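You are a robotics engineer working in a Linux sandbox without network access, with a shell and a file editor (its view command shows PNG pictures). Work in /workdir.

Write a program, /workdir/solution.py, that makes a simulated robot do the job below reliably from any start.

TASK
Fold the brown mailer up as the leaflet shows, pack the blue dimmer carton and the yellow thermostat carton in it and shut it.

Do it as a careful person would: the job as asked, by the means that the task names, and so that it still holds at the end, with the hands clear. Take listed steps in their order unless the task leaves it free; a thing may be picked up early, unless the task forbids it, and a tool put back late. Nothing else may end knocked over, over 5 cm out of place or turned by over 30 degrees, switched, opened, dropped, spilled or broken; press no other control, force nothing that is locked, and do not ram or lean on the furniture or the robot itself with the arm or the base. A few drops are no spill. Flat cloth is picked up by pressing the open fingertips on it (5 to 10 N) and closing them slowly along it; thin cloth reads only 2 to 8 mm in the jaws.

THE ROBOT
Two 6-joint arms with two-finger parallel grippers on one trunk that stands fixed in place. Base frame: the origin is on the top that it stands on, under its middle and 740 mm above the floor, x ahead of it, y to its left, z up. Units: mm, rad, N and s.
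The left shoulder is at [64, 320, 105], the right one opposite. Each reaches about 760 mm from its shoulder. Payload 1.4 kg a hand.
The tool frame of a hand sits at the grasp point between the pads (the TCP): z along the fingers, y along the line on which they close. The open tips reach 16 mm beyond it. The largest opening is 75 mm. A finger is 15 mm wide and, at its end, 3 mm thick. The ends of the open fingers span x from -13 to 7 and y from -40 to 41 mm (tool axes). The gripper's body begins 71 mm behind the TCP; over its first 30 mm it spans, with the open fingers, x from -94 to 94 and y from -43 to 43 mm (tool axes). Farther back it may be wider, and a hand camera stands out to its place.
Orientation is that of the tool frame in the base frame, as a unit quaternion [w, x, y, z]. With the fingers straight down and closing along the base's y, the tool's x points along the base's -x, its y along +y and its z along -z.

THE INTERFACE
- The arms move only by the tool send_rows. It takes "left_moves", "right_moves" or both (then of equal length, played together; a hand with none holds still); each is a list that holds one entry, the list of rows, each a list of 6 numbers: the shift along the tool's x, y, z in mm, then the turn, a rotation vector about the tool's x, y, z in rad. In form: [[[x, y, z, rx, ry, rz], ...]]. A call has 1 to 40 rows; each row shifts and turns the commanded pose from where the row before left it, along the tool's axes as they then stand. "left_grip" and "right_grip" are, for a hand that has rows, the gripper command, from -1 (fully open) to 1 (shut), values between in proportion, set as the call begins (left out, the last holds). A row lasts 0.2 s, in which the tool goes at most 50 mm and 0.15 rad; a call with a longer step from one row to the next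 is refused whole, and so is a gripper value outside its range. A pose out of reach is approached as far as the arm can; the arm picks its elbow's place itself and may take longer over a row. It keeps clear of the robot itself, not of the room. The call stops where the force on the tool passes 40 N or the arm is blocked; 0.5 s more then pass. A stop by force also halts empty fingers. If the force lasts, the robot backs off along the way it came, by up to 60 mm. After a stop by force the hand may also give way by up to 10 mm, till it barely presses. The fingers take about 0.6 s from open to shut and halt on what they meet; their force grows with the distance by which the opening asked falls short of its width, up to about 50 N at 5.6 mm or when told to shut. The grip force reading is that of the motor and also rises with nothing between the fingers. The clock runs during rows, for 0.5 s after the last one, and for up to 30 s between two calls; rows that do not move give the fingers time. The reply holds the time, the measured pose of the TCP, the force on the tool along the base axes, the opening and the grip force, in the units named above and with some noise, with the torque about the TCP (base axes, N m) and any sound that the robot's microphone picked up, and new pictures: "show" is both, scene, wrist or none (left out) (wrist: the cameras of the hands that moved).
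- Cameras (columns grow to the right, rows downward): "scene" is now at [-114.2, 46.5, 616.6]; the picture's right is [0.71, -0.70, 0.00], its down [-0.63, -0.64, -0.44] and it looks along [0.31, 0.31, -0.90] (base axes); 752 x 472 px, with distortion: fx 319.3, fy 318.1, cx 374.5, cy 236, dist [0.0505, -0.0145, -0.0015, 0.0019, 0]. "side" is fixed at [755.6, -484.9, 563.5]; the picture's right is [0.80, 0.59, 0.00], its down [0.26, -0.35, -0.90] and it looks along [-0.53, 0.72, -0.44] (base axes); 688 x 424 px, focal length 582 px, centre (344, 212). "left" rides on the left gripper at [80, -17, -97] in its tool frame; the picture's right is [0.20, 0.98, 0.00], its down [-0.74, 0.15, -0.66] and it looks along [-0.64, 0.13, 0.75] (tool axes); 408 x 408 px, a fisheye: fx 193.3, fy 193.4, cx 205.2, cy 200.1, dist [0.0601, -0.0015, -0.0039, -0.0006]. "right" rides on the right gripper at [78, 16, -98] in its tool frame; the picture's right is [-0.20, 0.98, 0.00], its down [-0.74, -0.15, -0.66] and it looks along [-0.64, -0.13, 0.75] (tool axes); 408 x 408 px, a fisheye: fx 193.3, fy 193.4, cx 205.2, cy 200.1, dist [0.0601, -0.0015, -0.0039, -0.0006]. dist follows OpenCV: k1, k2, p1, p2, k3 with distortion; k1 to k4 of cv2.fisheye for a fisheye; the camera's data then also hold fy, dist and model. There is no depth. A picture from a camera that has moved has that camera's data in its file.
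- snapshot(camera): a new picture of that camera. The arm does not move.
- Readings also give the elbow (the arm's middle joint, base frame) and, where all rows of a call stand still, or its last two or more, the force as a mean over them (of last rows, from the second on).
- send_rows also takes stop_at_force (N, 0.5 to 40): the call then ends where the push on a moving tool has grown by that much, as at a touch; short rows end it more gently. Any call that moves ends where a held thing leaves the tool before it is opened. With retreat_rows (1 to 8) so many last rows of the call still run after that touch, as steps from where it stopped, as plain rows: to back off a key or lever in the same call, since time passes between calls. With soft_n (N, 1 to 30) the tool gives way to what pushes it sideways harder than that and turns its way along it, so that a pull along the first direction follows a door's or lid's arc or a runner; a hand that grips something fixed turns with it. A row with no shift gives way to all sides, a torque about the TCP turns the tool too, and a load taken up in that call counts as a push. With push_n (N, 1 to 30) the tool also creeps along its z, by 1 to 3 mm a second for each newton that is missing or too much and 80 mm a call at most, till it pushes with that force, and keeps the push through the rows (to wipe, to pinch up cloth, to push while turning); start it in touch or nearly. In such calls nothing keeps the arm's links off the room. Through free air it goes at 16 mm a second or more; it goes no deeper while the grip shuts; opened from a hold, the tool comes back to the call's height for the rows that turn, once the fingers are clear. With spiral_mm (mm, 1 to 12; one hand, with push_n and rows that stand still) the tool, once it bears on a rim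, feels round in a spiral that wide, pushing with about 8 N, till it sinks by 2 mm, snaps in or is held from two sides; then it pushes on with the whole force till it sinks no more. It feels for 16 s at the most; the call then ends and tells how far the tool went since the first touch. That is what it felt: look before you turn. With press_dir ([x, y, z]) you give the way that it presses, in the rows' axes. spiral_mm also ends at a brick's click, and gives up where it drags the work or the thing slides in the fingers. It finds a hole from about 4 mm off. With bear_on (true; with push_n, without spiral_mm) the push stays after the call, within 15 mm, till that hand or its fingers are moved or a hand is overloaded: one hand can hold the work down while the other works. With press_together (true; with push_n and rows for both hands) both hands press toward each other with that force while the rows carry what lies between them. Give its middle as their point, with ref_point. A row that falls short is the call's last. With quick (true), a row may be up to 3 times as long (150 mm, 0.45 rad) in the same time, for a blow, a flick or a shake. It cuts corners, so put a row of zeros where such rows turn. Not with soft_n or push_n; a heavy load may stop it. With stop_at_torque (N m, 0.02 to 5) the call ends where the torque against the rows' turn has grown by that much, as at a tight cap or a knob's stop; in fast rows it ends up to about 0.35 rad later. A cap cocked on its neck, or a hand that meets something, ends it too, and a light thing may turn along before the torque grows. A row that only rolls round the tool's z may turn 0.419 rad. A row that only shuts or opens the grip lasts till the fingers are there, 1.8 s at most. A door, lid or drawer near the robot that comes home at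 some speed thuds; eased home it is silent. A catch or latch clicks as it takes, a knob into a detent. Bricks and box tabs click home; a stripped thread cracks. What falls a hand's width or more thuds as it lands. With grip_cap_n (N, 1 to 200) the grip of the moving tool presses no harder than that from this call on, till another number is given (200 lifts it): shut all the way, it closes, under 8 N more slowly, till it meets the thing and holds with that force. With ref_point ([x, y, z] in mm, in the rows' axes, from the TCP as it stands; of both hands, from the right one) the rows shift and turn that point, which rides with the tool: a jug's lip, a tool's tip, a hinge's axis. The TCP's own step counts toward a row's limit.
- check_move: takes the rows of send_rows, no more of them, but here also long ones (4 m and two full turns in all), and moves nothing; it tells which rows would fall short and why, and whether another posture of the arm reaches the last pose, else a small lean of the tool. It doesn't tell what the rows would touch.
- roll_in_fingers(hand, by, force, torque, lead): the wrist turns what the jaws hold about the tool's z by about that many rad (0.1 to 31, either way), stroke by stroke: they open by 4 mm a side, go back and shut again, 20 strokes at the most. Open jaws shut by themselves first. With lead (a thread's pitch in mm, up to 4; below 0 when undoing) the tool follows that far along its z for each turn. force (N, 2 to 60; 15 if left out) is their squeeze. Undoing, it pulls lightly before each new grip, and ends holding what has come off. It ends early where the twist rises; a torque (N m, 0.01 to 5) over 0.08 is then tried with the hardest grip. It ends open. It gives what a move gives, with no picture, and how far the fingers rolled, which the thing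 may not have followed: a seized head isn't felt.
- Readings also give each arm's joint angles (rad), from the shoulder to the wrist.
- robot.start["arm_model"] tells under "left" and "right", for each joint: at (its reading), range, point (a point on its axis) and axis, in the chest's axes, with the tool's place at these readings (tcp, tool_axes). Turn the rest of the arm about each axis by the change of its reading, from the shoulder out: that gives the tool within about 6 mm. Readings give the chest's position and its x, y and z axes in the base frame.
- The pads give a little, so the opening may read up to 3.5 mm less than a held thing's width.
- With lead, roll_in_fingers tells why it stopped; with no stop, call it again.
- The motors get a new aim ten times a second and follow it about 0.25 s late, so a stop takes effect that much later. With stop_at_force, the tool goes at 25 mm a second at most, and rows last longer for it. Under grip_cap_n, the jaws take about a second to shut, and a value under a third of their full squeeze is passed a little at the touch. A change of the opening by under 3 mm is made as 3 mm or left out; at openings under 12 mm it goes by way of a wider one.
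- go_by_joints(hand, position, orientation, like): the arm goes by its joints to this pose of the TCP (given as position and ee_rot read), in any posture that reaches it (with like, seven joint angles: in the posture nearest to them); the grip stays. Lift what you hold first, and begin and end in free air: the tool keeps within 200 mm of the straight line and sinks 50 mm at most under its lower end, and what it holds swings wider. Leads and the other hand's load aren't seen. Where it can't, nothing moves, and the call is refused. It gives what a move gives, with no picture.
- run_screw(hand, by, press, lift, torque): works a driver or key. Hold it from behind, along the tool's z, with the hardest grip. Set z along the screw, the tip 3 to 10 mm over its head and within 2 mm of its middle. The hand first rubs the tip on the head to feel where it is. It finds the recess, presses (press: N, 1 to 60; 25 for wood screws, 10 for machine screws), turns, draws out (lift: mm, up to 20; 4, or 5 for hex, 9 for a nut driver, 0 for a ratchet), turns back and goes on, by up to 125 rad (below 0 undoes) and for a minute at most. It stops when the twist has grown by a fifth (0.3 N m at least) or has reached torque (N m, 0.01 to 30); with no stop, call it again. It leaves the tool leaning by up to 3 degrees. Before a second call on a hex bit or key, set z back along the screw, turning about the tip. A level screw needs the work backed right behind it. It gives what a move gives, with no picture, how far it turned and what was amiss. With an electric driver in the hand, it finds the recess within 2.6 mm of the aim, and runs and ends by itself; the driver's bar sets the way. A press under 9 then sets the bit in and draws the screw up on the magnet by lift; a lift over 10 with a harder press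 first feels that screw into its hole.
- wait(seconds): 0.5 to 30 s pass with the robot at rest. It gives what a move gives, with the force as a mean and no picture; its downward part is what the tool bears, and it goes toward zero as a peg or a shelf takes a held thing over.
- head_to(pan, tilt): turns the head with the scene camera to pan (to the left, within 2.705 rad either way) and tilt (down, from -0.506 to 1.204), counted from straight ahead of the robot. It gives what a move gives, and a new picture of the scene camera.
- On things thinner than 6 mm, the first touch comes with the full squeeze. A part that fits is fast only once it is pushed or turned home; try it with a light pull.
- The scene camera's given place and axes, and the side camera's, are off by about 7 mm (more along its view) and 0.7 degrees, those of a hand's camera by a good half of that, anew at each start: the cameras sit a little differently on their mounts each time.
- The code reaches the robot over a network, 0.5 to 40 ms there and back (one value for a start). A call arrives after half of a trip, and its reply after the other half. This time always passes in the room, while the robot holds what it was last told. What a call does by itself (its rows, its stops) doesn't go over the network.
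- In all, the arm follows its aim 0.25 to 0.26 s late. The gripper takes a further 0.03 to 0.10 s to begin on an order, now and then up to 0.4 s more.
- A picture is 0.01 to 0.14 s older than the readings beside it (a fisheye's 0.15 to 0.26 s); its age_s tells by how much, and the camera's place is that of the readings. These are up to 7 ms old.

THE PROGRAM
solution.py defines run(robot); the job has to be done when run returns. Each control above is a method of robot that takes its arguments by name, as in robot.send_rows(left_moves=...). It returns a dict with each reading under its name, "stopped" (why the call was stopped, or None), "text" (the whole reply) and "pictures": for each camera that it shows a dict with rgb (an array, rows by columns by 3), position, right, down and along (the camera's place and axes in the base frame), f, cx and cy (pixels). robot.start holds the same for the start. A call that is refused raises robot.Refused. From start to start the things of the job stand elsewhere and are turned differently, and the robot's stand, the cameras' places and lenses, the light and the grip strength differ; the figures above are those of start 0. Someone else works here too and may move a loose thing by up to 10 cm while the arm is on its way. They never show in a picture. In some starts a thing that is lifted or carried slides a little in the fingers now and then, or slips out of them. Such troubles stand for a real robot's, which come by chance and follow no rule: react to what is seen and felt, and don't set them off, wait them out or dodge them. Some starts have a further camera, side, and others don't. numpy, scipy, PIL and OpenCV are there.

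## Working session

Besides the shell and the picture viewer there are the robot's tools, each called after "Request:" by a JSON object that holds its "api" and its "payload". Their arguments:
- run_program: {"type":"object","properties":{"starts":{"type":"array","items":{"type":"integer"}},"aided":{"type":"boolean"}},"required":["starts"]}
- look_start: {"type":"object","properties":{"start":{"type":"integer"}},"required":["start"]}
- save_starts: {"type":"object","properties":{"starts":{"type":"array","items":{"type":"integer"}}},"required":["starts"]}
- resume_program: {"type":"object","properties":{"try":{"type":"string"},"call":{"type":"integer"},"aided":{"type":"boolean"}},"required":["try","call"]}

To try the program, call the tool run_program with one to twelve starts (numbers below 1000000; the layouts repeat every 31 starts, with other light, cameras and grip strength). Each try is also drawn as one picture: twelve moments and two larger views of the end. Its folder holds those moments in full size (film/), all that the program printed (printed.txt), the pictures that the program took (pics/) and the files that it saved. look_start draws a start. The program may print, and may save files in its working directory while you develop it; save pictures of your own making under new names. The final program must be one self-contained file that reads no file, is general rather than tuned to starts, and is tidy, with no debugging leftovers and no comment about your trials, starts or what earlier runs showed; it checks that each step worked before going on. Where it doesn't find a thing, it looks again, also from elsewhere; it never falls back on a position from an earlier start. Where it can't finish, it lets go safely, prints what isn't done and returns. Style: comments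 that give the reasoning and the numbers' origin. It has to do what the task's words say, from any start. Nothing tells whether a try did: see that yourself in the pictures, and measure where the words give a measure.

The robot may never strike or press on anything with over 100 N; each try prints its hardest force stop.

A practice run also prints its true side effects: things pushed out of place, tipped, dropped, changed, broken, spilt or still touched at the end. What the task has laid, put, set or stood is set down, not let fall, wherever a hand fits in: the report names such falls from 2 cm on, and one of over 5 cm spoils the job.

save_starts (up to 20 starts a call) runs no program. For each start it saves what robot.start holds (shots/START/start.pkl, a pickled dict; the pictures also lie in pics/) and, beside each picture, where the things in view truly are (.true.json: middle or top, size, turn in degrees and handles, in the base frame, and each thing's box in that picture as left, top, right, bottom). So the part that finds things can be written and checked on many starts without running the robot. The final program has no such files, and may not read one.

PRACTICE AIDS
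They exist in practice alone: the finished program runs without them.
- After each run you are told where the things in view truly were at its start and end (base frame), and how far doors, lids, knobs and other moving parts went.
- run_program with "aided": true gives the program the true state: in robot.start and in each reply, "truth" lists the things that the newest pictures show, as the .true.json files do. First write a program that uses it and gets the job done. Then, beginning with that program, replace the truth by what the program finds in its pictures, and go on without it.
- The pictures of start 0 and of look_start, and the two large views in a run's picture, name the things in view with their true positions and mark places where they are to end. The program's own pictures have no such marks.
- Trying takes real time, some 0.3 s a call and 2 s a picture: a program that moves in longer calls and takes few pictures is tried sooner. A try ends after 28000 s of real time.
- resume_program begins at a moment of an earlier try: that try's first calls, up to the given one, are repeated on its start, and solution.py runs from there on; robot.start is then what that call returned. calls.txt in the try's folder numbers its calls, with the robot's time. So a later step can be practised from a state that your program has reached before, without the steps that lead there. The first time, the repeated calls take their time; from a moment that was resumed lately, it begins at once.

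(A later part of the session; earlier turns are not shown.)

Request:
{"api": "run_program", "payload": {"starts": [27], "aided": true}}

```text
start 27: the program ran to its end; ended at 12 s after 12 calls; force stops 0; side effects: none; picture: runs/004_start27/film.png
truly, at the start (base frame, mm): brown mailer middle [246.0, -106.0, 2.0], turned 86.0 degrees; blue dimmer carton middle [287.0, 223.0, 19.0], turned 109.0 degrees; brown mailer inside top [242.0, -106.0, 3.0], turned 86.0 degrees; yellow thermostat carton middle [202.0, 194.0, 17.0], turned 109.0 degrees; brown mailer left front ear middle [327.0, -229.0, 2.0], turned to -0.0 degrees (shut 90.0, open 0.0); brown mailer left inner wall middle [233.0, -300.0, 2.0], turned to 0.0 degrees (shut 90.0, open 0.0); brown mailer left wall top middle [235.0, -266.0, 2.0], turned to 0.0 degrees (shut 90.0, open 0.0); order board middle [247.0, 209.0, 4.0], turned 109.0 degrees; brown mailer left outer wall middle [238.0, -231.0, 2.0], turned to -0.0 degrees (shut 90.0, open 0.0); brown mailer front wall middle [336.0, -113.0, 2.0], turned to 0.0 degrees (shut 90.0, open 0.0); brown mailer right inner wall middle [260.0, 87.0, 2.0], turned to 0.0 degrees (shut 90.0, open 0.0); brown mailer left back ear middle [149.0, -216.0, 2.0], turned to 0.0 degrees (shut 90.0, open 0.0); brown mailer right wall top middle [257.0, 53.0, 2.0], turned to 0.0 degrees (shut 90.0, open 0.0); brown mailer right front ear middle [343.0, 3.0, 2.0], turned to -0.0 degrees (shut 90.0, open 0.0); brown mailer right outer wall middle [255.0, 18.0, 2.0], turned to -0.0 degrees (shut 90.0, open 0.0); brown mailer back wall middle [156.0, -100.0, 2.0], turned to -0.0 degrees (shut 90.0, open 0.0)
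truly, at the end (base frame, mm): brown mailer middle [246.0, -106.0, 2.0], turned 86.0 degrees; blue dimmer carton middle [287.0, 223.0, 19.0], turned 109.0 degrees; brown mailer inside top [242.0, -106.0, 3.0], turned 86.0 degrees; yellow thermostat carton middle [202.0, 194.0, 17.0], turned 109.0 degrees; brown mailer right wall top middle [257.0, 53.0, 2.0], turned to -0.1 degrees (shut 90.0, open 0.0); brown mailer right inner wall middle [260.0, 87.0, 2.0], turned to 0.1 degrees (shut 90.0, open 0.0); brown mailer right outer wall middle [255.0, 18.0, 2.0], turned to 0.0 degrees (shut 90.0, open 0.0); brown mailer right front ear middle [343.0, 3.0, 2.0], turned to -0.0 degrees (shut 90.0, open 0.0); brown mailer right back ear middle [165.0, 16.0, 2.0], turned to -0.0 degrees (shut 90.0, open 0.0); brown mailer left front ear middle [327.0, -229.0, 2.0], turned to 0.0 degrees (shut 90.0, open 0.0); order board middle [247.0, 209.0, 4.0], turned 109.0 degrees; brown mailer front wall middle [336.0, -113.0, 2.0], turned to 0.0 degrees (shut 90.0, open 0.0); brown mailer back wall middle [156.0, -100.0, 2.0], turned to -0.0 degrees (shut 90.0, open 0.0); brown mailer left inner wall middle [233.0, -300.0, 2.0], turned to 0.0 degrees (shut 90.0, open 0.0); brown mailer left wall top middle [235.0, -266.0, 2.0], turned to 0.0 degrees (shut 90.0, open 0.0); brown mailer left outer wall middle [238.0, -231.0, 2.0], turned to 0.0 degrees (shut 90.0, open 0.0)
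truly, parts that move: brown mailer left front ear turns from 90 (shut) to 0 (open) degrees: -0 at the start, -0 to -0 on the way, 0 at the end; brown mailer left inner wall turns from 90 (shut) to 0 (open) degrees: 0 at the start, 0 to 0 on the way, 0 at the end; brown mailer left wall top turns from 90 (shut) to 0 (open) degrees: 0 at the start, 0 to 0 on the way, 0 at the end; brown mailer left outer wall turns from 90 (shut) to 0 (open) degrees: -0 at the start, -0 to -0 on the way, 0 at the end; brown mailer front wall turns from 90 (shut) to 0 (open) degrees: 0 at the start, 0 to 0 on the way, 0 at the end; brown mailer right inner wall turns from 90 (shut) to 0 (open) degrees: 0 at the start, 0 to 0.1 on the way, 0.1 at the end; brown mailer left back ear turns from 90 (shut) to 0 (open) degrees: 0 at the start, 0 to 0 on the way, 0 at the end; brown mailer right wall top turns from 90 (shut) to 0 (open) degrees: 0 at the start, -0.1 to 0 on the way, -0.1 at the end
op', 'centre': [257.0, 53.0, 2.0], 'moves': 'turns', 'axis': [1.0, -0.07, 0.0], 'pivot': [257.0, 49.0, 2.0], 'now': -0.1, 'shut_open': [90.0, 0.0]}, {'name': 'brown mailer right inner wall', 'centre': [260.0, 87.0, 2.0], 'handles': [[261.0, 110.0, 2.0]], 'moves': 'turns', 'axis': [1.0, -0.07, 0.0], 'pivot': [258.0, 56.0, 2.0], 'now': 0.1, 'shut_open': [90.0, 0.0]}, {'name': 'brown mailer right outer wall', 'centre': [255.0, 18.0, 2.0], 'moves': 'turns', 'axis': [1.0, -0.07, 0.0], 'pivot': [253.0, -13.0, 2.0], 'now': 0.0, 'shut_open': [90.0, 0.0]}, {'name': 'brown mailer right front ear', 'centre': [343.0, 3.0, 2.0], 'handles': [[341.0, 24.0, 2.0]], 'moves': 'turns', 'axis': [1.0, -0.07, 0.0], 'pivot': [344.0, -23.0, 2.0], 'now': -0.0, 'shut_open': [90.0, 0.0]}, {'name': 'brown mailer right back ear',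 'centre': [165.0, 16.0, 2.0], 'handles': [[171.0, 36.0, 2.0]], 'moves': 'turns', 'axis': [1.0, -0.07, 0.0], 'pivot': [162.0, -10.0, 2.0], 'now': -0.0, 'shut_open': [90.0, 0.0]}, {'name': 'brown mailer left front ear', 'centre': [327.0, -229.0, 2.0], 'handles': [[322.0, -249.0, 2.0]], 'moves': 'turns', 'axis': [-1.0, 0.07, 0.0], 'pivot': [331.0, -203.0, 2.0], 'now': 0.0, 'shut_open': [90.0, 0.0]}, {'name': 'order board', 'centre': [247.0, 209.0, 4.0], 'size': [130.0, 190.0, 8.0], 'yaw': 109.0, 'tilt': 0, 'foot_top_z': [0.0, 8.0]}, {'name': 'brown mailer front wall', 'centre': [336.0, -113.0, 2.0], 'moves': 'turns', 'axis': [-0.07, -1.0, 0.0], 'pivot': [305.0, -111.0, 2.0], 'now': 0.0, 'shut_open': [90.0, 0.0]}, {'name': 'brown mailer back wall', 'centre': [156.0, -100.0, 2.0], 'moves': 'turns', 'axis': [0.07, 1.0, 0.0], 'pivot': [188.0, -102.0, 2.0], 'now': -0.0, 'shut_open': [90.0, 0.0]}, {'name': 'brown mailer left inner wall', 'centre': [233.0, -300.0, 2.0], 'handles': [[231.0, -323.0, 2.0]], 'moves': 'turns', 'axis': [-1.0, 0.07, 0.0], 'pivot': [235.0, -269.0, 2.0], 'now': 0.0, 'shut_open': [90.0, 0.0]}, {'name': 'brown mailer left wall top', 'centre': [235.0, -266.0, 2.0], 'moves': 'turns', 'axis': [-1.0, 0.07, 0.0], 'pivot': [236.0, -262.0, 2.0], 'now': 0.0, 'shut_open': [90.0, 0.0]}, {'name': 'brown mailer left outer wall', 'centre': [238.0, -231.0, 2.0], 'moves': 'turns', 'axis': [-1.0, 0.07, 0.0], 'pivot': [240.0, -200.0, 2.0], 'now': 0.0, 'shut_open': [90.0, 0.0]}]
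dict_keys(['stopped', 'text', 'taken', 'truth', 'pictures'])
taken
dict_keys(['stopped', 'text', 'taken', 'truth', 'pictures'])
dict_keys(['stopped', 'text', 'taken', 'truth', 'pictures'])
```

```bash
cd /workdir; ls -R runs/004_start27 | head -40; cat runs/004_start27/calls.txt; grep -v "^chest\|^right_\|^head\|^\[{'name\|elbow" runs/004_start27/printed.txt | cut -c1-700
```

```text
runs/004_start27:
calls.txt
film
film.png
pics
printed.txt
solution.py

runs/004_start27/film:
00_0s.png
01_0s.png
02_1s.png
03_1s.png
04_7s.png
05_7s.png
06_8s.png
07_8s.png
08_12s.png
09_12s.png
10_12s.png
11_12s.png

runs/004_start27/pics:
000_left.json
000_left.png
000_right.json
000_right.png
000_scene.json
000_scene.png
000_side.json
000_side.png
001_scene.json
001_scene.png
008_left.json
008_left.png
008_scene.json
008_scene.png
011_left.json
011_left.png
012_scene.json
1 1.1 s head_to
2 2.6 s send_rows
3 3.5 s send_rows
4 3.5 s check_move
5 5.3 s send_rows
6 6.8 s wait
7 8.3 s send_rows
8 11.0 s send_rows
9 12.1 s send_rows
10 12.1 s snapshot
11 12.1 s snapshot
12 12.2 s snapshot
['Refused', 'start']
--- start
t: 0.0
left_position: [398.0, 296.4, 109.4]
left_ee_rot: [-0.009, -0.001, 1.0, -0.004]
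left_wrist_force: [1.6, 0.1, 0.5]
left_moment: [0.0, -0.02, 0.03]
left_gripper_width: 75.0
left_gripper_force: 0.0
left_joint angles: [0.005, 0.445, 0.0, 1.344, 1.37, 1.564, 0.009]
{'stopped': None, 't': 0.0, 'head pan, tilt': [0.037, 1.033]}
--- head
t: 1.1
left_position: [398.0, 296.2, 109.3]
left_ee_rot: [-0.009, -0.001, 1.0, -0.004]
left_wrist_force: [-0.1, -0.6, 0.5]
left_moment: [0.0, -0.01, -0.04]
left_gripper_width: 75.0
left_gripper_force: 0.0
left_joint angles: [0.007, 0.445, 0.0, 1.344, 1.368, 1.564, 0.009]
{'stopped': None, 't': 1.1, 'head pan, tilt': [0.0, 1.101]}
--- zero
t: 2.6
left_position: [398.1, 296.3, 109.3]
left_ee_rot: [-0.008, -0.001, 1.0, -0.004]
left_wrist_force: [0.1, -0.3, -0.3]
left_mean force: [0.64, -0.21, 0.25]
left_moment: [0.03, 0.01, 0.04]
left_gripper_width: 0.0
left_gripper_force: 39.1
left_joint angles: [0.005, 0.445, 0.0, 1.344, 1.368, 1.564, 0.009]
left joints allow a turn about the tool's z of: [2.094, -2.094]
{'stopped': None, 't': 2.6, "left joints allow a turn about the tool's z of": [2.094, -2.094], 'head pan, tilt': [0.0, 1.101]}
--- zero
t: 3.5
left_position: [398.1, 296.3, 109.3]
left_ee_rot: [-0.008, -0.001, 1.0, -0.004]
left_wrist_force: [0.7, -0.8, 0.7]
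left_mean force: [0.43, -0.42, 0.37]
left_moment: [-0.01, 0.03, -0.05]
left_gripper_width: 0.0
left_gripper_force: 39.5
left_joint angles: [0.005, 0.445, 0.0, 1.344, 1.368, 1.564, 0.009]
left joints allow a turn about the tool's z of: [2.094, -2.094]
{'stopped': None, 't': 3.5, "left joints allow a turn about the tool's z of": [2.094, -2.094], 'head pan, tilt': [0.0, 1.101]}
{'stopped': None, 'text': 'left hand would fall short: row 2, 3 (row 2: joint 4 at its end (1 is at the shoulder); short by 291.0 mm and 0.0 rad; no clear posture reaches the last pose from here)', 'left hand would fall short': 'row 2, 3 (row 2: joint 4 at its end (1 is at the shoulder); short by 291.0 mm and 0.0 rad; no clear posture reaches the last pose from here)', 'truth': [{'name': 'brown mailer', 'centre': [246.0, -106.0, 2.0], 'size': [186.0, 118.0, 3.0], 'yaw': 86.0, 'tilt': 0, 'foot_top_z': [0.0, 3.0]}, {'name': 'blue dimmer carton', 'centre': [287.0, 223.0, 19.0], 'size': [75.0, 50.0, 22.0], 'yaw': 109.0, 'tilt': 0, 'foot_top_z': [8.0, 30.0]}, {'name': 'brown mailer inside', 'top'
--- move
t: 5.3
left_position: [277.3, 55.2, 113.5]
left_ee_rot: [-0.007, 0.0, 1.0, -0.01]
left_wrist_force: [-5.8, 6.6, -4.3]
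left_moment: [-0.09, -0.04, -0.15]
left_gripper_width: 0.0
left_gripper_force: 39.8
left_joint angles: [0.742, 0.328, 0.0, 1.489, 1.321, 1.546, 0.742]
left joints allow a turn about the tool's z of: [2.967, -1.222]
{'stopped': None, 't': 5.3, "left joints allow a turn about the tool's z of": [2.967, -1.222], 'head pan, tilt': [0.0, 1.101]}
--- wait
t: 6.8
left_position: [277.8, 55.4, 114.2]
left_ee_rot: [-0.007, 0.0, 1.0, -0.011]
left_wrist_force: [-2.4, 2.0, -1.0]
left_mean force: [-2.88, 2.42, -1.75]
left_moment: [-0.07, 0.02, -0.02]
left_gripper_width: 0.0
left_gripper_force: 39.2
left_joint angles: [0.74, 0.328, 0.0, 1.487, 1.323, 1.546, 0.74]
{'stopped': None, 't': 6.8, 'head pan, tilt': [0.0, 1.101]}
--- down
t: 8.3
left_position: [277.3, 55.4, 66.4]
left_ee_rot: [-0.009, 0.0, 1.0, -0.009]
left_wrist_force: [4.4, -4.6, 1.5]
left_moment: [-0.03, 0.02, -0.01]
left_gripper_width: 0.0
left_gripper_force: 39.4
left_joint angles: [0.742, 0.351, 0.0, 1.649, 1.145, 1.546, 0.742]
left joints allow a turn about the tool's z of: [2.967, -1.222]
{'stopped': None, 't': 8.3, "left joints allow a turn about the tool's z of": [2.967, -1.222], 'head pan, tilt': [0.0, 1.101]}
--- touch
t: 11.0
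left_position: [276.0, 55.0, 21.9]
left_ee_rot: [-0.01, 0.0, 1.0, -0.009]
left_wrist_force: [-0.6, 1.0, -0.8]
left_moment: [0.02, 0.02, 0.0]
left_gripper_width: 0.0
left_gripper_force: 39.3
left_joint angles: [0.744, 0.394, 0.0, 1.772, 0.979, 1.545, 0.744]
left joints allow a turn about the tool's z of: [2.967, -1.222]
stopped in row 11 (left hand): the force on the tool changed by as much as was asked; the commanded pose now lies on the row's line, as far along as the tool got
{'stopped': "stopped in row 11 (left hand): the force on the tool changed by as much as was asked; the commanded pose now lies on the row's line, as far along as the tool got", 't': 11.0, "left joints allow a turn about the tool's z of": [2.967, -1.222], 'head pan, tilt': [0.0, 1.101], 'stopped in row 11 (left hand)': "the force on the tool changed by as much as was asked; the commanded pose now lies on the row's line, as far along as the tool got"}
--- zero
t: 12.1
left_position: [276.1, 55.7, 21.8]
left_ee_rot: [-0.011, 0.0, 1.0, -0.007]
left_wrist_force: [-1.6, 2.3, -0.2]
left_mean force: [-2.43, 2.05, -0.49]
left_moment: [-0.06, 0.0, -0.01]
left_gripper_width: 0.0
left_gripper_force: 39.5
left_joint angles: [0.744, 0.396, 0.0, 1.77, 0.983, 1.546, 0.744]
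left joints allow a turn about the tool's z of: [2.967, -1.222]
{'stopped': None, 't': 12.1, "left joints allow a turn about the tool's z of": [2.967, -1.222], 'head pan, tilt': [0.0, 1.101]}
dict_keys(['stopped', 'text', 'taken', 'truth', 'pictures'])
taken
dict_keys(['stopped', 'text', 'taken', 'truth', 'pictures'])
dict_keys(['stopped', 'text', 'taken', 'truth', 'pictures'])
```

View /workdir/runs/004_start27/film.png

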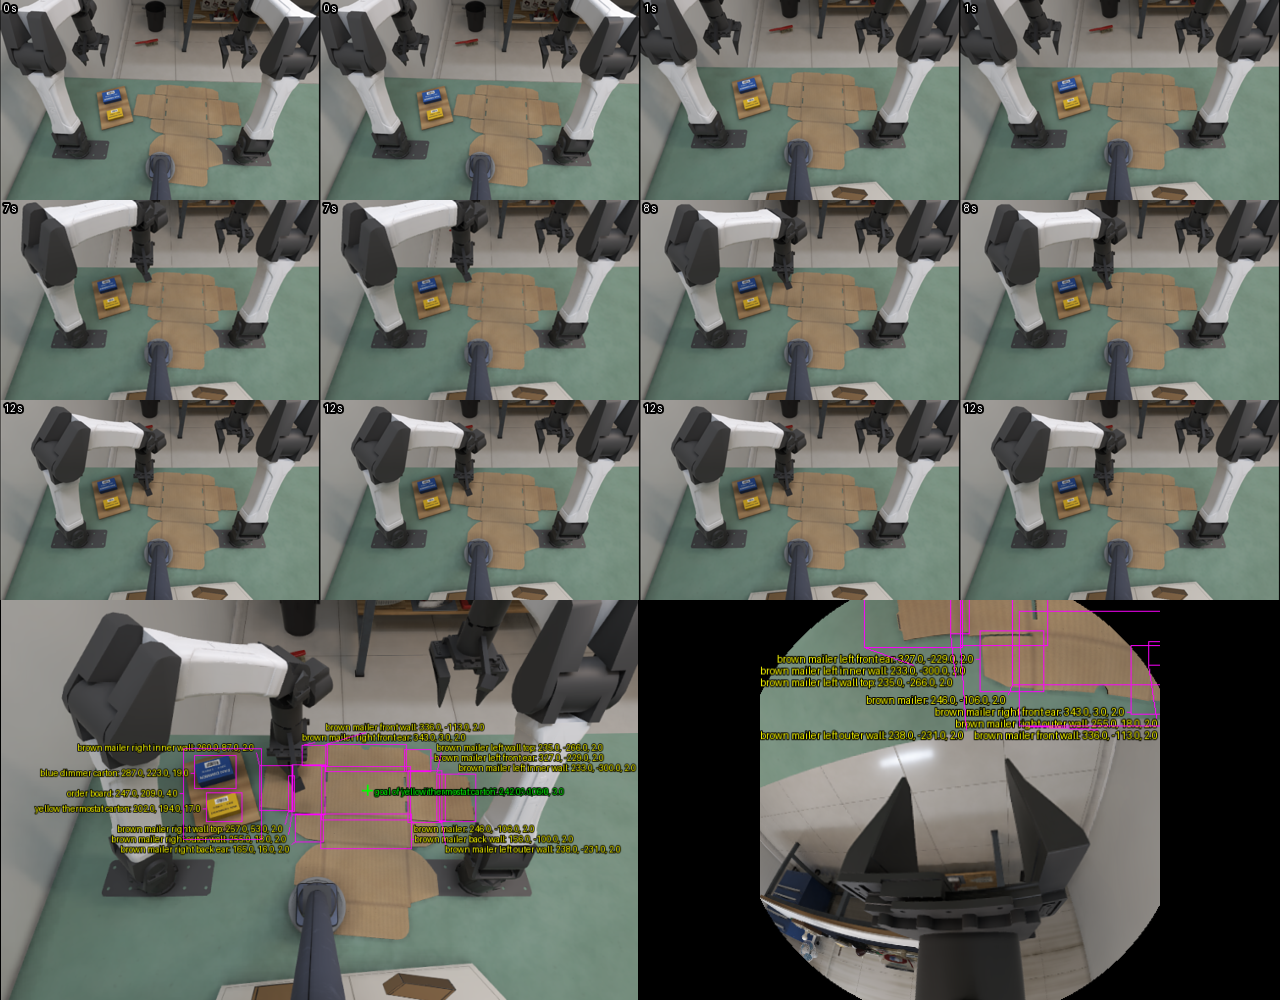

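```bash
cd /workdir && cat > dev/h0.py <<'E'
import numpy as np, pickle, time, os
from scipy.spatial.transform import Rotation as Rot
def quatR(q): return Rot.from_quat([q[1],q[2],q[3],q[0]]).as_matrix()
def rv(R): return Rot.from_matrix(R).as_rotvec()
def ex(w): return Rot.from_rotvec(w).as_matrix()
DOWN=np.diag([-1.,1,-1])
def Rz(a): return ex([0,0,a])
D=np.radians
class H:
    def __init__(s,robot):
        s.r=robot; st=robot.start; s.last=dict(st); s.log=[]; s.n=0
        s.cmd={h:(np.array(st[h+'_position']),quatR(st[h+'_ee_rot'])) for h in('left','right')}
        s.T={}; s.note('start',st)
    def note(s,tag,r):
        s.last.update(r)
        for t in r.get('truth',[]) or []: s.T[t['name'].replace('brown mailer ','')]=t
        s.log.append((tag,{k:v for k,v in r.items()},{h:(c[0].copy(),c[1].copy()) for h,c in s.cmd.items()}))
    def save(s): pickle.dump(s.log,open('log.pkl','wb'))
    def pose(s,h): return np.array(s.last[h+'_position']),quatR(s.last[h+'_ee_rot'])
    def go(s,tag='',step=25,rstep=.12,hold=0,**kw):
        paths={h:kw.pop(h) for h in('left','right') if h in kw}
        paths={h:(p if isinstance(p,list) else [p]) for h,p in paths.items()}
        m=max(len(p) for p in paths.values())
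        for h in paths:
            if not paths[h]: paths[h]=[s.cmd[h]]
            paths[h]=paths[h]+[paths[h][-1]]*(m-len(paths[h]))
        cur={h:s.cmd[h] for h in paths}; P={h:[] for h in paths}
        for k in range(m):
            n=max(max(np.linalg.norm(paths[h][k][0]-cur[h][0])/step,np.linalg.norm(rv(cur[h][1].T@paths[h][k][1]))/rstep) for h in paths)
            n=max(1,int(np.ceil(n)))
            for h in paths:
                p,R=paths[h][k]; p=np.array(p,float); w=rv(cur[h][1].T@R)
                P[h]+=[(cur[h][0]+(p-cur[h][0])*i/n,cur[h][1]@ex(w*i/n)) for i in range(1,n+1)]
                cur[h]=(p,R)
        for h in P: P[h]+=[P[h][-1]]*hold
        N=len(next(iter(P.values()))); show=kw.pop('show',None)
        for a in range(0,N,40):
            args=dict(kw)
            for h in P:
                rows=[];p0,R0=s.cmd[h]
                for p,R in P[h][a:a+40]:
                    rows.append([float(v) for v in np.r_[R0.T@(p-p0),rv(R0.T@R)]]);p0,R0=p,R
                args[h+'_moves']=[rows]; s.cmd[h]=(p0,R0)
            if show and a+40>=N: args['show']=show
            r=s.r.send_rows(**args); s.n+=1
            if r['stopped']:
                for h in P: s.cmd[h]=(np.array(r[h+'_position']),s.cmd[h][1] if 'stop_at_force' in kw else quatR(r[h+'_ee_rot']))
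                s.note(tag,r); print(tag,'STOP',r['stopped'][:90]); return r
            s.note(tag,r)
        return r
    def snap(s,cam,tag=''):
        r=s.r.snapshot(camera=cam); s.n+=1; s.note(tag,r); return r
    def frame(s):
        m=s.T['brown mailer']; return np.array(m['centre'])*[1,1,0],Rz(D(m['yaw']))
E
cat > dev/e1.py <<'E'
def run(robot):
    h=H(robot)
    r=robot.head_to(pan=0.0,tilt=1.15); h.note('head',r)
    h.go('park',left=([300,330,130],DOWN),right=([330,-400,130],DOWN))
    h.snap('scene')
    rng=np.random.default_rng(0)
    for hand,sg in(('left',1),('right',-1)):
        for k in range(16):
            p=np.array([rng.uniform(200,380),rng.uniform(-150,50) if sg>0 else rng.uniform(-200,50),rng.uniform(60,125)])
            az=np.arctan2(p[1]-sg*300,p[0]-60)
            R=Rz(az)@ex([0,rng.uniform(-.5,.5)*(1 if sg<0 else .5)-.1,0])@ex([rng.uniform(-.4,.4),0,0])@Rz(rng.uniform(-1.3,1.3))@DOWN
            h.go('cal',hold=2,show='wrist',**{hand:(p,R),hand+'_grip':[-1,1,0][k%3]})
        h.go('park',**{hand:([300,sg*380,130],DOWN)})
    h.save()
E
cat dev/h0.py dev/e1.py > solution.py
```

```text
(no output)
```

Request:
{"api": "run_program", "payload": {"starts": [27], "aided": true}}

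```text
start 27: the program ran to its end; ended at 93 s after 37 calls; force stops 0; side effects: none; picture: runs/005_start27/film.png
truly, at the start (base frame, mm): brown mailer middle [246.0, -106.0, 2.0], turned 86.0 degrees; blue dimmer carton middle [287.0, 223.0, 19.0], turned 109.0 degrees; brown mailer inside top [242.0, -106.0, 3.0], turned 86.0 degrees; yellow thermostat carton middle [202.0, 194.0, 17.0], turned 109.0 degrees; brown mailer left front ear middle [327.0, -229.0, 2.0], turned to -0.0 degrees (shut 90.0, open 0.0); brown mailer left inner wall middle [233.0, -300.0, 2.0], turned to 0.0 degrees (shut 90.0, open 0.0); brown mailer left wall top middle [235.0, -266.0, 2.0], turned to 0.0 degrees (shut 90.0, open 0.0); order board middle [247.0, 209.0, 4.0], turned 109.0 degrees; brown mailer left outer wall middle [238.0, -231.0, 2.0], turned to -0.0 degrees (shut 90.0, open 0.0); brown mailer front wall middle [336.0, -113.0, 2.0], turned to 0.0 degrees (shut 90.0, open 0.0); brown mailer right inner wall middle [260.0, 87.0, 2.0], turned to 0.0 degrees (shut 90.0, open 0.0); brown mailer left back ear middle [149.0, -216.0, 2.0], turned to 0.0 degrees (shut 90.0, open 0.0); brown mailer right wall top middle [257.0, 53.0, 2.0], turned to 0.0 degrees (shut 90.0, open 0.0); brown mailer right front ear middle [343.0, 3.0, 2.0], turned to -0.0 degrees (shut 90.0, open 0.0); brown mailer right outer wall middle [255.0, 18.0, 2.0], turned to -0.0 degrees (shut 90.0, open 0.0); brown mailer back wall middle [156.0, -100.0, 2.0], turned to -0.0 degrees (shut 90.0, open 0.0)
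truly, at the end (base frame, mm): brown mailer middle [246.0, -106.0, 2.0], turned 86.0 degrees; blue dimmer carton middle [287.0, 223.0, 19.0], turned 109.0 degrees; brown mailer inside top [242.0, -106.0, 3.0], turned 86.0 degrees; yellow thermostat carton middle [202.0, 194.0, 17.0], turned 109.0 degrees; brown mailer left back ear middle [149.0, -216.0, 2.0], turned to 0.0 degrees (shut 90.0, open 0.0); brown mailer left lid wing middle [59.0, -199.0, 2.0], turned to 0.0 degrees (shut 90.0, open 0.0); brown mailer left outer wall middle [238.0, -231.0, 2.0], turned to -0.0 degrees (shut 90.0, open 0.0); brown mailer back wall middle [156.0, -100.0, 2.0], turned to -0.0 degrees (shut 90.0, open 0.0); brown mailer left wall top middle [235.0, -266.0, 2.0], turned to 0.0 degrees (shut 90.0, open 0.0); brown mailer lid middle [67.0, -94.0, 2.0], turned to -0.0 degrees (shut 90.0, open 0.0); brown mailer left inner wall middle [233.0, -300.0, 2.0], turned to 0.0 degrees (shut 90.0, open 0.0); brown mailer tuck flap middle [-18.0, -88.0, 2.0], turned to -0.0 degrees (shut 90.0, open 0.0); brown mailer left front ear middle [327.0, -229.0, 2.0], turned to -0.0 degrees (shut 90.0, open 0.0); brown mailer front wall middle [336.0, -113.0, 2.0], turned to 0.0 degrees (shut 90.0, open 0.0); brown mailer right lid wing middle [74.0, 11.0, 2.0], turned to 0.0 degrees (shut 90.0, open 0.0); brown mailer right back ear middle [165.0, 16.0, 2.0], turned to 0.0 degrees (shut 90.0, open 0.0)
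truly, parts that move: brown mailer left front ear turns from 90 (shut) to 0 (open) degrees: -0 at the start, -0 to -0 on the way, -0 at the end; brown mailer left inner wall turns from 90 (shut) to 0 (open) degrees: 0 at the start, 0 to 0 on the way, 0 at the end; brown mailer left wall top turns from 90 (shut) to 0 (open) degrees: 0 at the start, 0 to 0 on the way, 0 at the end; brown mailer left outer wall turns from 90 (shut) to 0 (open) degrees: -0 at the start, -0 to -0 on the way, -0 at the end; brown mailer front wall turns from 90 (shut) to 0 (open) degrees: 0 at the start, 0 to 0 on the way, 0 at the end; brown mailer right inner wall turns from 90 (shut) to 0 (open) degrees: 0 at the start, 0 to 0 on the way, 0 at the end; brown mailer left back ear turns from 90 (shut) to 0 (open) degrees: 0 at the start, 0 to 0 on the way, 0 at the end; brown mailer right wall top turns from 90 (shut) to 0 (open) degrees: 0 at the start, 0 to 0 on the way, 0 at the end
park STOP stopped in row 14 (left hand): the arm was blocked; the commanded pose is now the measured
```

```bash
cd /workdir; ls runs/005_start27; python3 -c "
import pickle,cv2,numpy as np
L=pickle.load(open('runs/005_start27/log.pkl','rb'))
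ims=[p['rgb'][:,:,::-1] for t,r,c in L if t=='cal' for p in r['pictures'].values()]
print(len(ims))
ims=ims[:6]+ims[16:22]
cv2.imwrite('tmp/m0.png',np.vstack([np.hstack(ims[r*4:r*4+4]) for r in range(3)]))
for t,r,c in L:
  if t=='park': print(r['left_position'],r['left_joint angles'],r['right_position'])
"
```

```text
calls.txt
film
film.png
log.pkl
pics
printed.txt
solution.py
32
[301.1, 329.4, 128.9] [-0.103, 0.054, 0.0, 1.754, 1.332, 1.571, -0.096] [329.2, -398.7, 129.2]
[468.2, 419.4, 131.4] [-0.326, 0.688, 0.0, 0.86, 1.45, 1.368, -0.367] [328.4, -397.9, 129.2]
[472.0, 422.4, 130.9] [-0.325, 0.689, 0.0, 0.859, 1.433, 1.381, -0.368] [116.4, -199.8, 64.1]
```

View /workdir/tmp/m0.png

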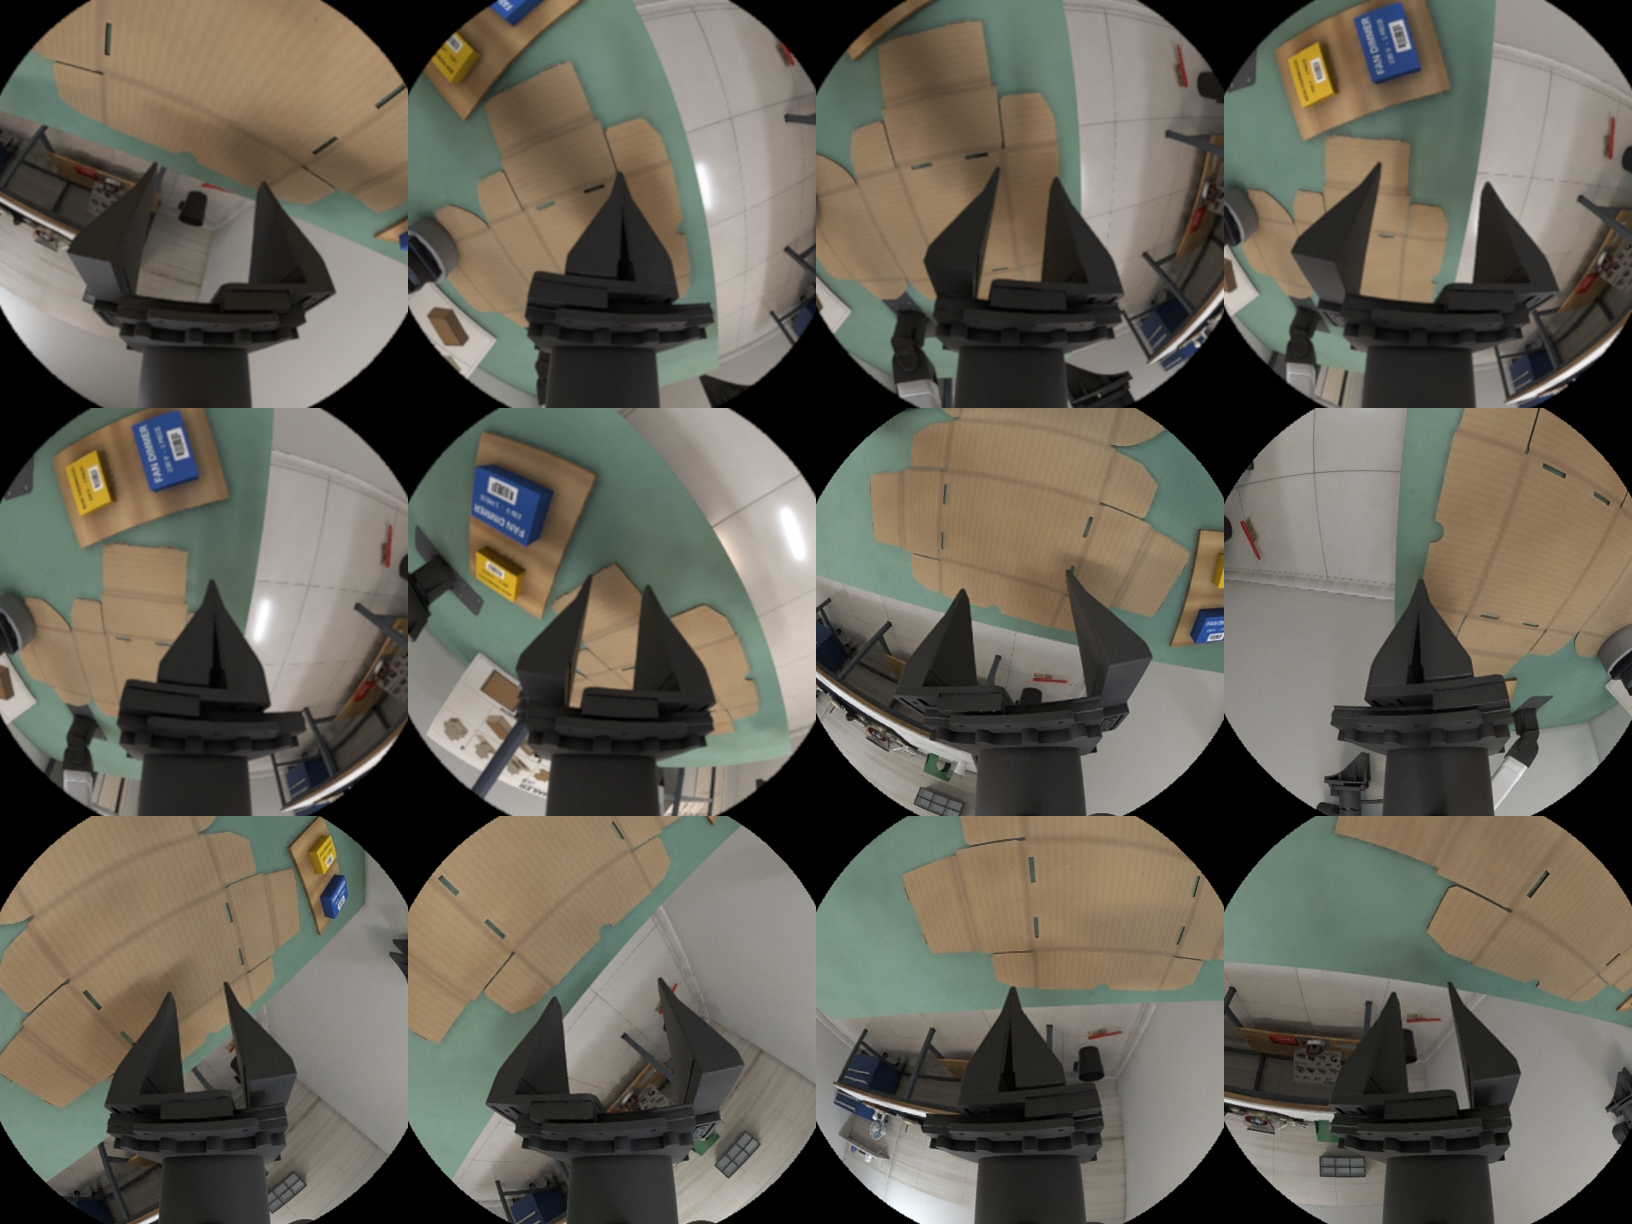

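```bash
cd /workdir; python3 -c "
import pickle,cv2,numpy as np,sys
sys.path.insert(0,'dev')
from h0 import *
np.set_printoptions(precision=1,suppress=True)
L=pickle.load(open('runs/005_start27/log.pkl','rb'))
for t,r,c in L:
  if t=='cal':
    h=list(r['pictures'])[0]
    ex_=[l for l in r['text'].split('\n') if not l.startswith(('t:','left_','right_','chest','head')) and 'allow a turn' not in l]
    print(h,np.array(r[h+'_position'])-c[h][0],np.degrees(rv(quatR(r[h+'_ee_rot'])@c[h][1].T)),r[h+'_joint angles'],ex_)
"
```

```text
left [-0.8  0.5  0.5] [-0.1  0.2 -0.1] [1.007, 0.548, 0.0, 1.379, 0.874, 1.819, 1.08] []
left [ 0.2  0.  -3.1] [0.3 0.2 0.5] [1.077, 0.712, 0.0, 1.066, 1.532, 1.796, -1.089] []
left [-37.4 114.3 -11. ] [ 27.8  15.5 -59.4] [1.072, 0.787, 0.0, 0.897, 1.531, 1.784, -0.862] ['left hand out of reach, approached as far as the arm can: row 3 (row 3: joint 4 at its end (1 is at the shoulder); short by 8.0 mm and 0.052 rad)']
left [ 82.8 168.2  54.5] [ 27.9  15.9 -58.9] [0.787, 0.515, 0.0, 1.267, 1.536, 1.703, -0.927] []
left [ 24.  176.6  -8.7] [  1.2  17.4 -62.9] [0.787, 0.508, 0.0, 1.278, 1.532, 1.698, -0.929] ['left hand out of reach, approached as far as the arm can: row 1 (row 1: joint 4 at its end (1 is at the shoulder); short by 23.0 mm and 0.105 rad)']
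left [  3.5 173.8  -8.4] [  1.1  17.2 -63.1] [0.756, 0.457, 0.0, 1.538, 1.414, 1.548, -1.803] []
left [101.6 124.9 -28. ] [  4.5  17.4 -64.9] [0.499, 0.482, 0.0, 1.351, 1.524, 1.496, -1.963] ['left hand out of reach, approached as far as the arm can: row 4 (row 4: joint 4 at its end (1 is at the shoulder); short by 10.0 mm and 0.017 rad)']
left [ 46.4 214.2  -3.8] [-12.4   5.1 -88.3] [0.641, 0.517, 0.0, 1.377, 1.529, 1.552, -1.6] ['left hand out of reach, approached as far as the arm can: row 3 (row 3: joint 4 at its end (1 is at the shoulder); short by 8.0 mm and 0.052 rad)']
left [160.5 138.5 -31.9] [  7.8  30.  -22. ] [0.524, 0.365, 0.0, 1.569, 1.368, 1.532, -2.049] ['left hand out of reach, approached as far as the arm can: row 4 (row 4: joint 6 at its end (1 is at the shoulder); short by 7.0 mm and 0.087 rad)']
left [109.  239.9 -19.5] [  3.3   4.5 -18.5] [0.597, 0.545, 0.0, 1.356, 1.531, 1.484, -2.016] ['left hand out of reach, approached as far as the arm can: row 2 (row 2: joint 4 at its end (1 is at the shoulder); short by 10.0 mm and 0.052 rad)']
left [106.7 235.3 -20.1] [  3.    5.  -18.5] [0.499, 0.74, 0.0, 1.168, 1.426, 1.445, -0.476] []
left [157.9 239.5 -13.8] [  3.4   5.4 -18.6] [-0.003, 0.328, 0.0, 1.655, 1.061, 1.388, -0.168] []
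left [157.7 224.5 -15.7] [  3.    4.4 -18.3] [0.061, 0.524, 0.0, 1.346, 1.199, 1.548, 0.168] []
left [108.2 230.9 -29.9] [  2.7   3.3 -10.3] [0.288, 0.92, 0.0, 0.668, 1.529, 1.553, -0.002] ['left hand out of reach, approached as far as the arm can: row 5 (row 5: joint 4 at its end (1 is at the shoulder); short by 12.0 mm and 0.052 rad)']
left [193.  183.9 -32.1] [  4.3 -16.3   1.7] [0.278, 0.899, 0.0, 0.737, 1.531, 1.546, -0.037] ['left hand out of reach, approached as far as the arm can: row 1 (row 1: joint 4 at its end (1 is at the shoulder); short by 10.0 mm and 0.052 rad)']
left [200.2 188.7   6.1] [  3.7 -16.6   1.3] [0.244, 0.764, 0.0, 1.045, 0.958, 2.086, 0.691] []
right [  26.  -103.1    3.2] [ 3.5 -1.5 -6.2] [0.841, 0.429, 0.0, 1.349, 1.517, 1.606, 0.527] ['right hand out of reach, approached as far as the arm can: row 15 (row 15: joint 4 at its end (1 is at the shoulder); short by 12.0 mm and 0.017 rad)', 'stops so far: 1']
right [  22.2 -114.7    3.5] [ 2.2 -0.9 -6. ] [0.735, 0.372, 0.0, 1.56, 1.108, 1.6, -1.141] ['stops so far: 1']
right [  17.4 -100.9    0.2] [ 2.6 -0.8 -5.9] [0.398, -0.4, 0.0, 2.395, 0.712, 1.082, 0.726] ['stops so far: 1']
right [  10.9 -114.8   -1.2] [ 2.8 -1.3 -5.8] [0.016, -0.047, 0.0, 2.044, 0.799, 1.011, 0.578] ['stops so far: 1']
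right [  11.  -106.    -3.3] [ 3.3 -1.  -5.7] [0.464, -0.101, 0.0, 1.927, 1.192, 1.71, 0.438] ['stops so far: 1']
right [   4.1 -114.2   -4.1] [ 2.5 -0.9 -6. ] [0.089, 0.035, 0.0, 2.03, 0.775, 1.377, -0.407] ['stops so far: 1']
right [  14.3 -115.3    0.9] [ 2.6 -1.3 -6. ] [0.302, 0.213, 0.0, 1.763, 1.023, 1.241, -0.621] ['stops so far: 1']
right [   7.8 -116.    -1. ] [ 2.8 -1.5 -5.4] [0.024, 0.431, 0.0, 1.489, 1.311, 1.269, 0.468] ['stops so far: 1']
right [  21.6 -107.     2.5] [ 2.4 -0.  -6.4] [0.881, 0.489, 0.0, 1.497, 1.344, 1.616, -0.864] ['stops so far: 1']
right [  8.6 -97.3  -4. ] [ 2.6 -0.5 -5.6] [0.833, -0.195, 0.0, 2.281, 1.066, 1.728, -0.529] ['stops so far: 1']
right [  -0.7 -117.    -6. ] [ 2.2 -0.3 -5.6] [0.005, -0.194, 0.0, 2.11, 0.668, 1.478, -0.054] ['stops so far: 1']
right [  23.1 -110.3    4. ] [ 2.9 -0.6 -6. ] [0.935, 0.068, 0.0, 1.845, 0.899, 1.751, -0.883] ['stops so far: 1']
right [ 10.6 -96.3   0.9] [ 4.5 -4.4 11.2] [0.464, 0.616, 0.0, 1.237, 1.501, 1.806, 0.445] ['right hand out of reach, approached as far as the arm can: row 16 (row 16: joint 4 at its end (1 is at the shoulder); short by 4.0 mm and 0.052 rad)', 'stops so far: 1']
right [   5.4 -154.5  -16.8] [-26.  -24.8 -50.1] [0.496, 0.623, 0.0, 1.211, 1.499, 1.677, 0.086] ['right hand out of reach, approached as far as the arm can: row 4 (row 4: joint 4 at its end (1 is at the shoulder); short by 4.0 mm and 0.052 rad)', 'stops so far: 1']
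right [-105.1 -109.8   23.5] [-26.6 -23.5 -49.6] [0.414, -0.309, 0.0, 2.199, 1.253, 1.995, 1.662] ['stops so far: 1']
right [  35.6 -158.1  -49.3] [-16.7 -26.  -70.5] [0.791, 0.625, 0.0, 1.468, 1.518, 2.145, 1.161] ['right hand out of reach, approached as far as the arm can: row 10 (row 10: joint 4 at its end (1 is at the shoulder); short by 5.0 mm and 0.035 rad)', 'stops so far: 1']
```

```bash
cd /workdir; cat > dev/cam.py <<'E'
import numpy as np, cv2
from scipy.spatial.transform import Rotation as Rot
def camRt(p):
    R=np.array([p['right'],p['down'],p['along']],float).T
    u,_,v=np.linalg.svd(R); return u@v,np.array(p['position'],float)
def proj(p,X,R=None,t=None):
    if R is None: R,t=camRt(p)
    c=(np.asarray(X,float)-t)@R
    d=p.get('dist'); fy=p.get('fy',p['f'])
    if p.get('model')=='fisheye':
        r=np.hypot(c[...,0],c[...,1])+1e-9; th=np.arctan2(r,c[...,2]); t2=th*th
        k=th*(1+t2*(d[0]+t2*(d[1]+t2*(d[2]+t2*d[3]))))/r
        x,y=c[...,0]*k,c[...,1]*k; ok=th<1.3
    else:
        z=np.maximum(c[...,2],1e-3); x,y=c[...,0]/z,c[...,1]/z; r2=x*x+y*y; ok=(c[...,2]>1)&(r2<2.6)
        if d is not None:
            k=1+r2*(d[0]+r2*(d[1]+r2*d[4]))
            x,y=x*k+2*d[2]*x*y+d[3]*(r2+2*x*x),y*k+d[2]*(r2+2*y*y)+2*d[3]*x*y
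    uv=np.stack([p['f']*x+p['cx'],fy*y+p['cy']],-1)
    return np.where(ok[...,None],uv,-1e4)
def rect(p,c,Rm,R=None,t=None,s=2.,ext=(-240,240,-135,305),z=3):
    xs=np.arange(ext[0],ext[1],1/s); ys=np.arange(ext[3],ext[2],-1/s)
    X,Y=np.meshgrid(xs,ys); P=np.stack([X,Y,X*0+z],-1)@Rm.T+c
    uv=proj(p,P,R,t).astype(np.float32)
    return cv2.remap(p['rgb'],uv[...,0],uv[...,1],cv2.INTER_CUBIC)
E
python3 -c "
import pickle,cv2,numpy as np,sys
sys.path.insert(0,'dev')
from h0 import *
from cam import *
L=pickle.load(open('runs/005_start27/log.pkl','rb'))
P=[p for t,r,c in L for n,p in r.get('pictures',{}).items() if (t=='cal' or n=='scene')]
c=np.array([246,-106,0.]);Rm=Rz(D(86))
ims=[rect(P[i],c,Rm,s=1.6)[:,:,::-1].copy() for i in (2,19,21,26)]
cv2.imwrite('tmp/m0.png',np.vstack([np.hstack(ims[r*2:r*2+2]) for r in range(2)]))
"
```

```text
(no output)
```

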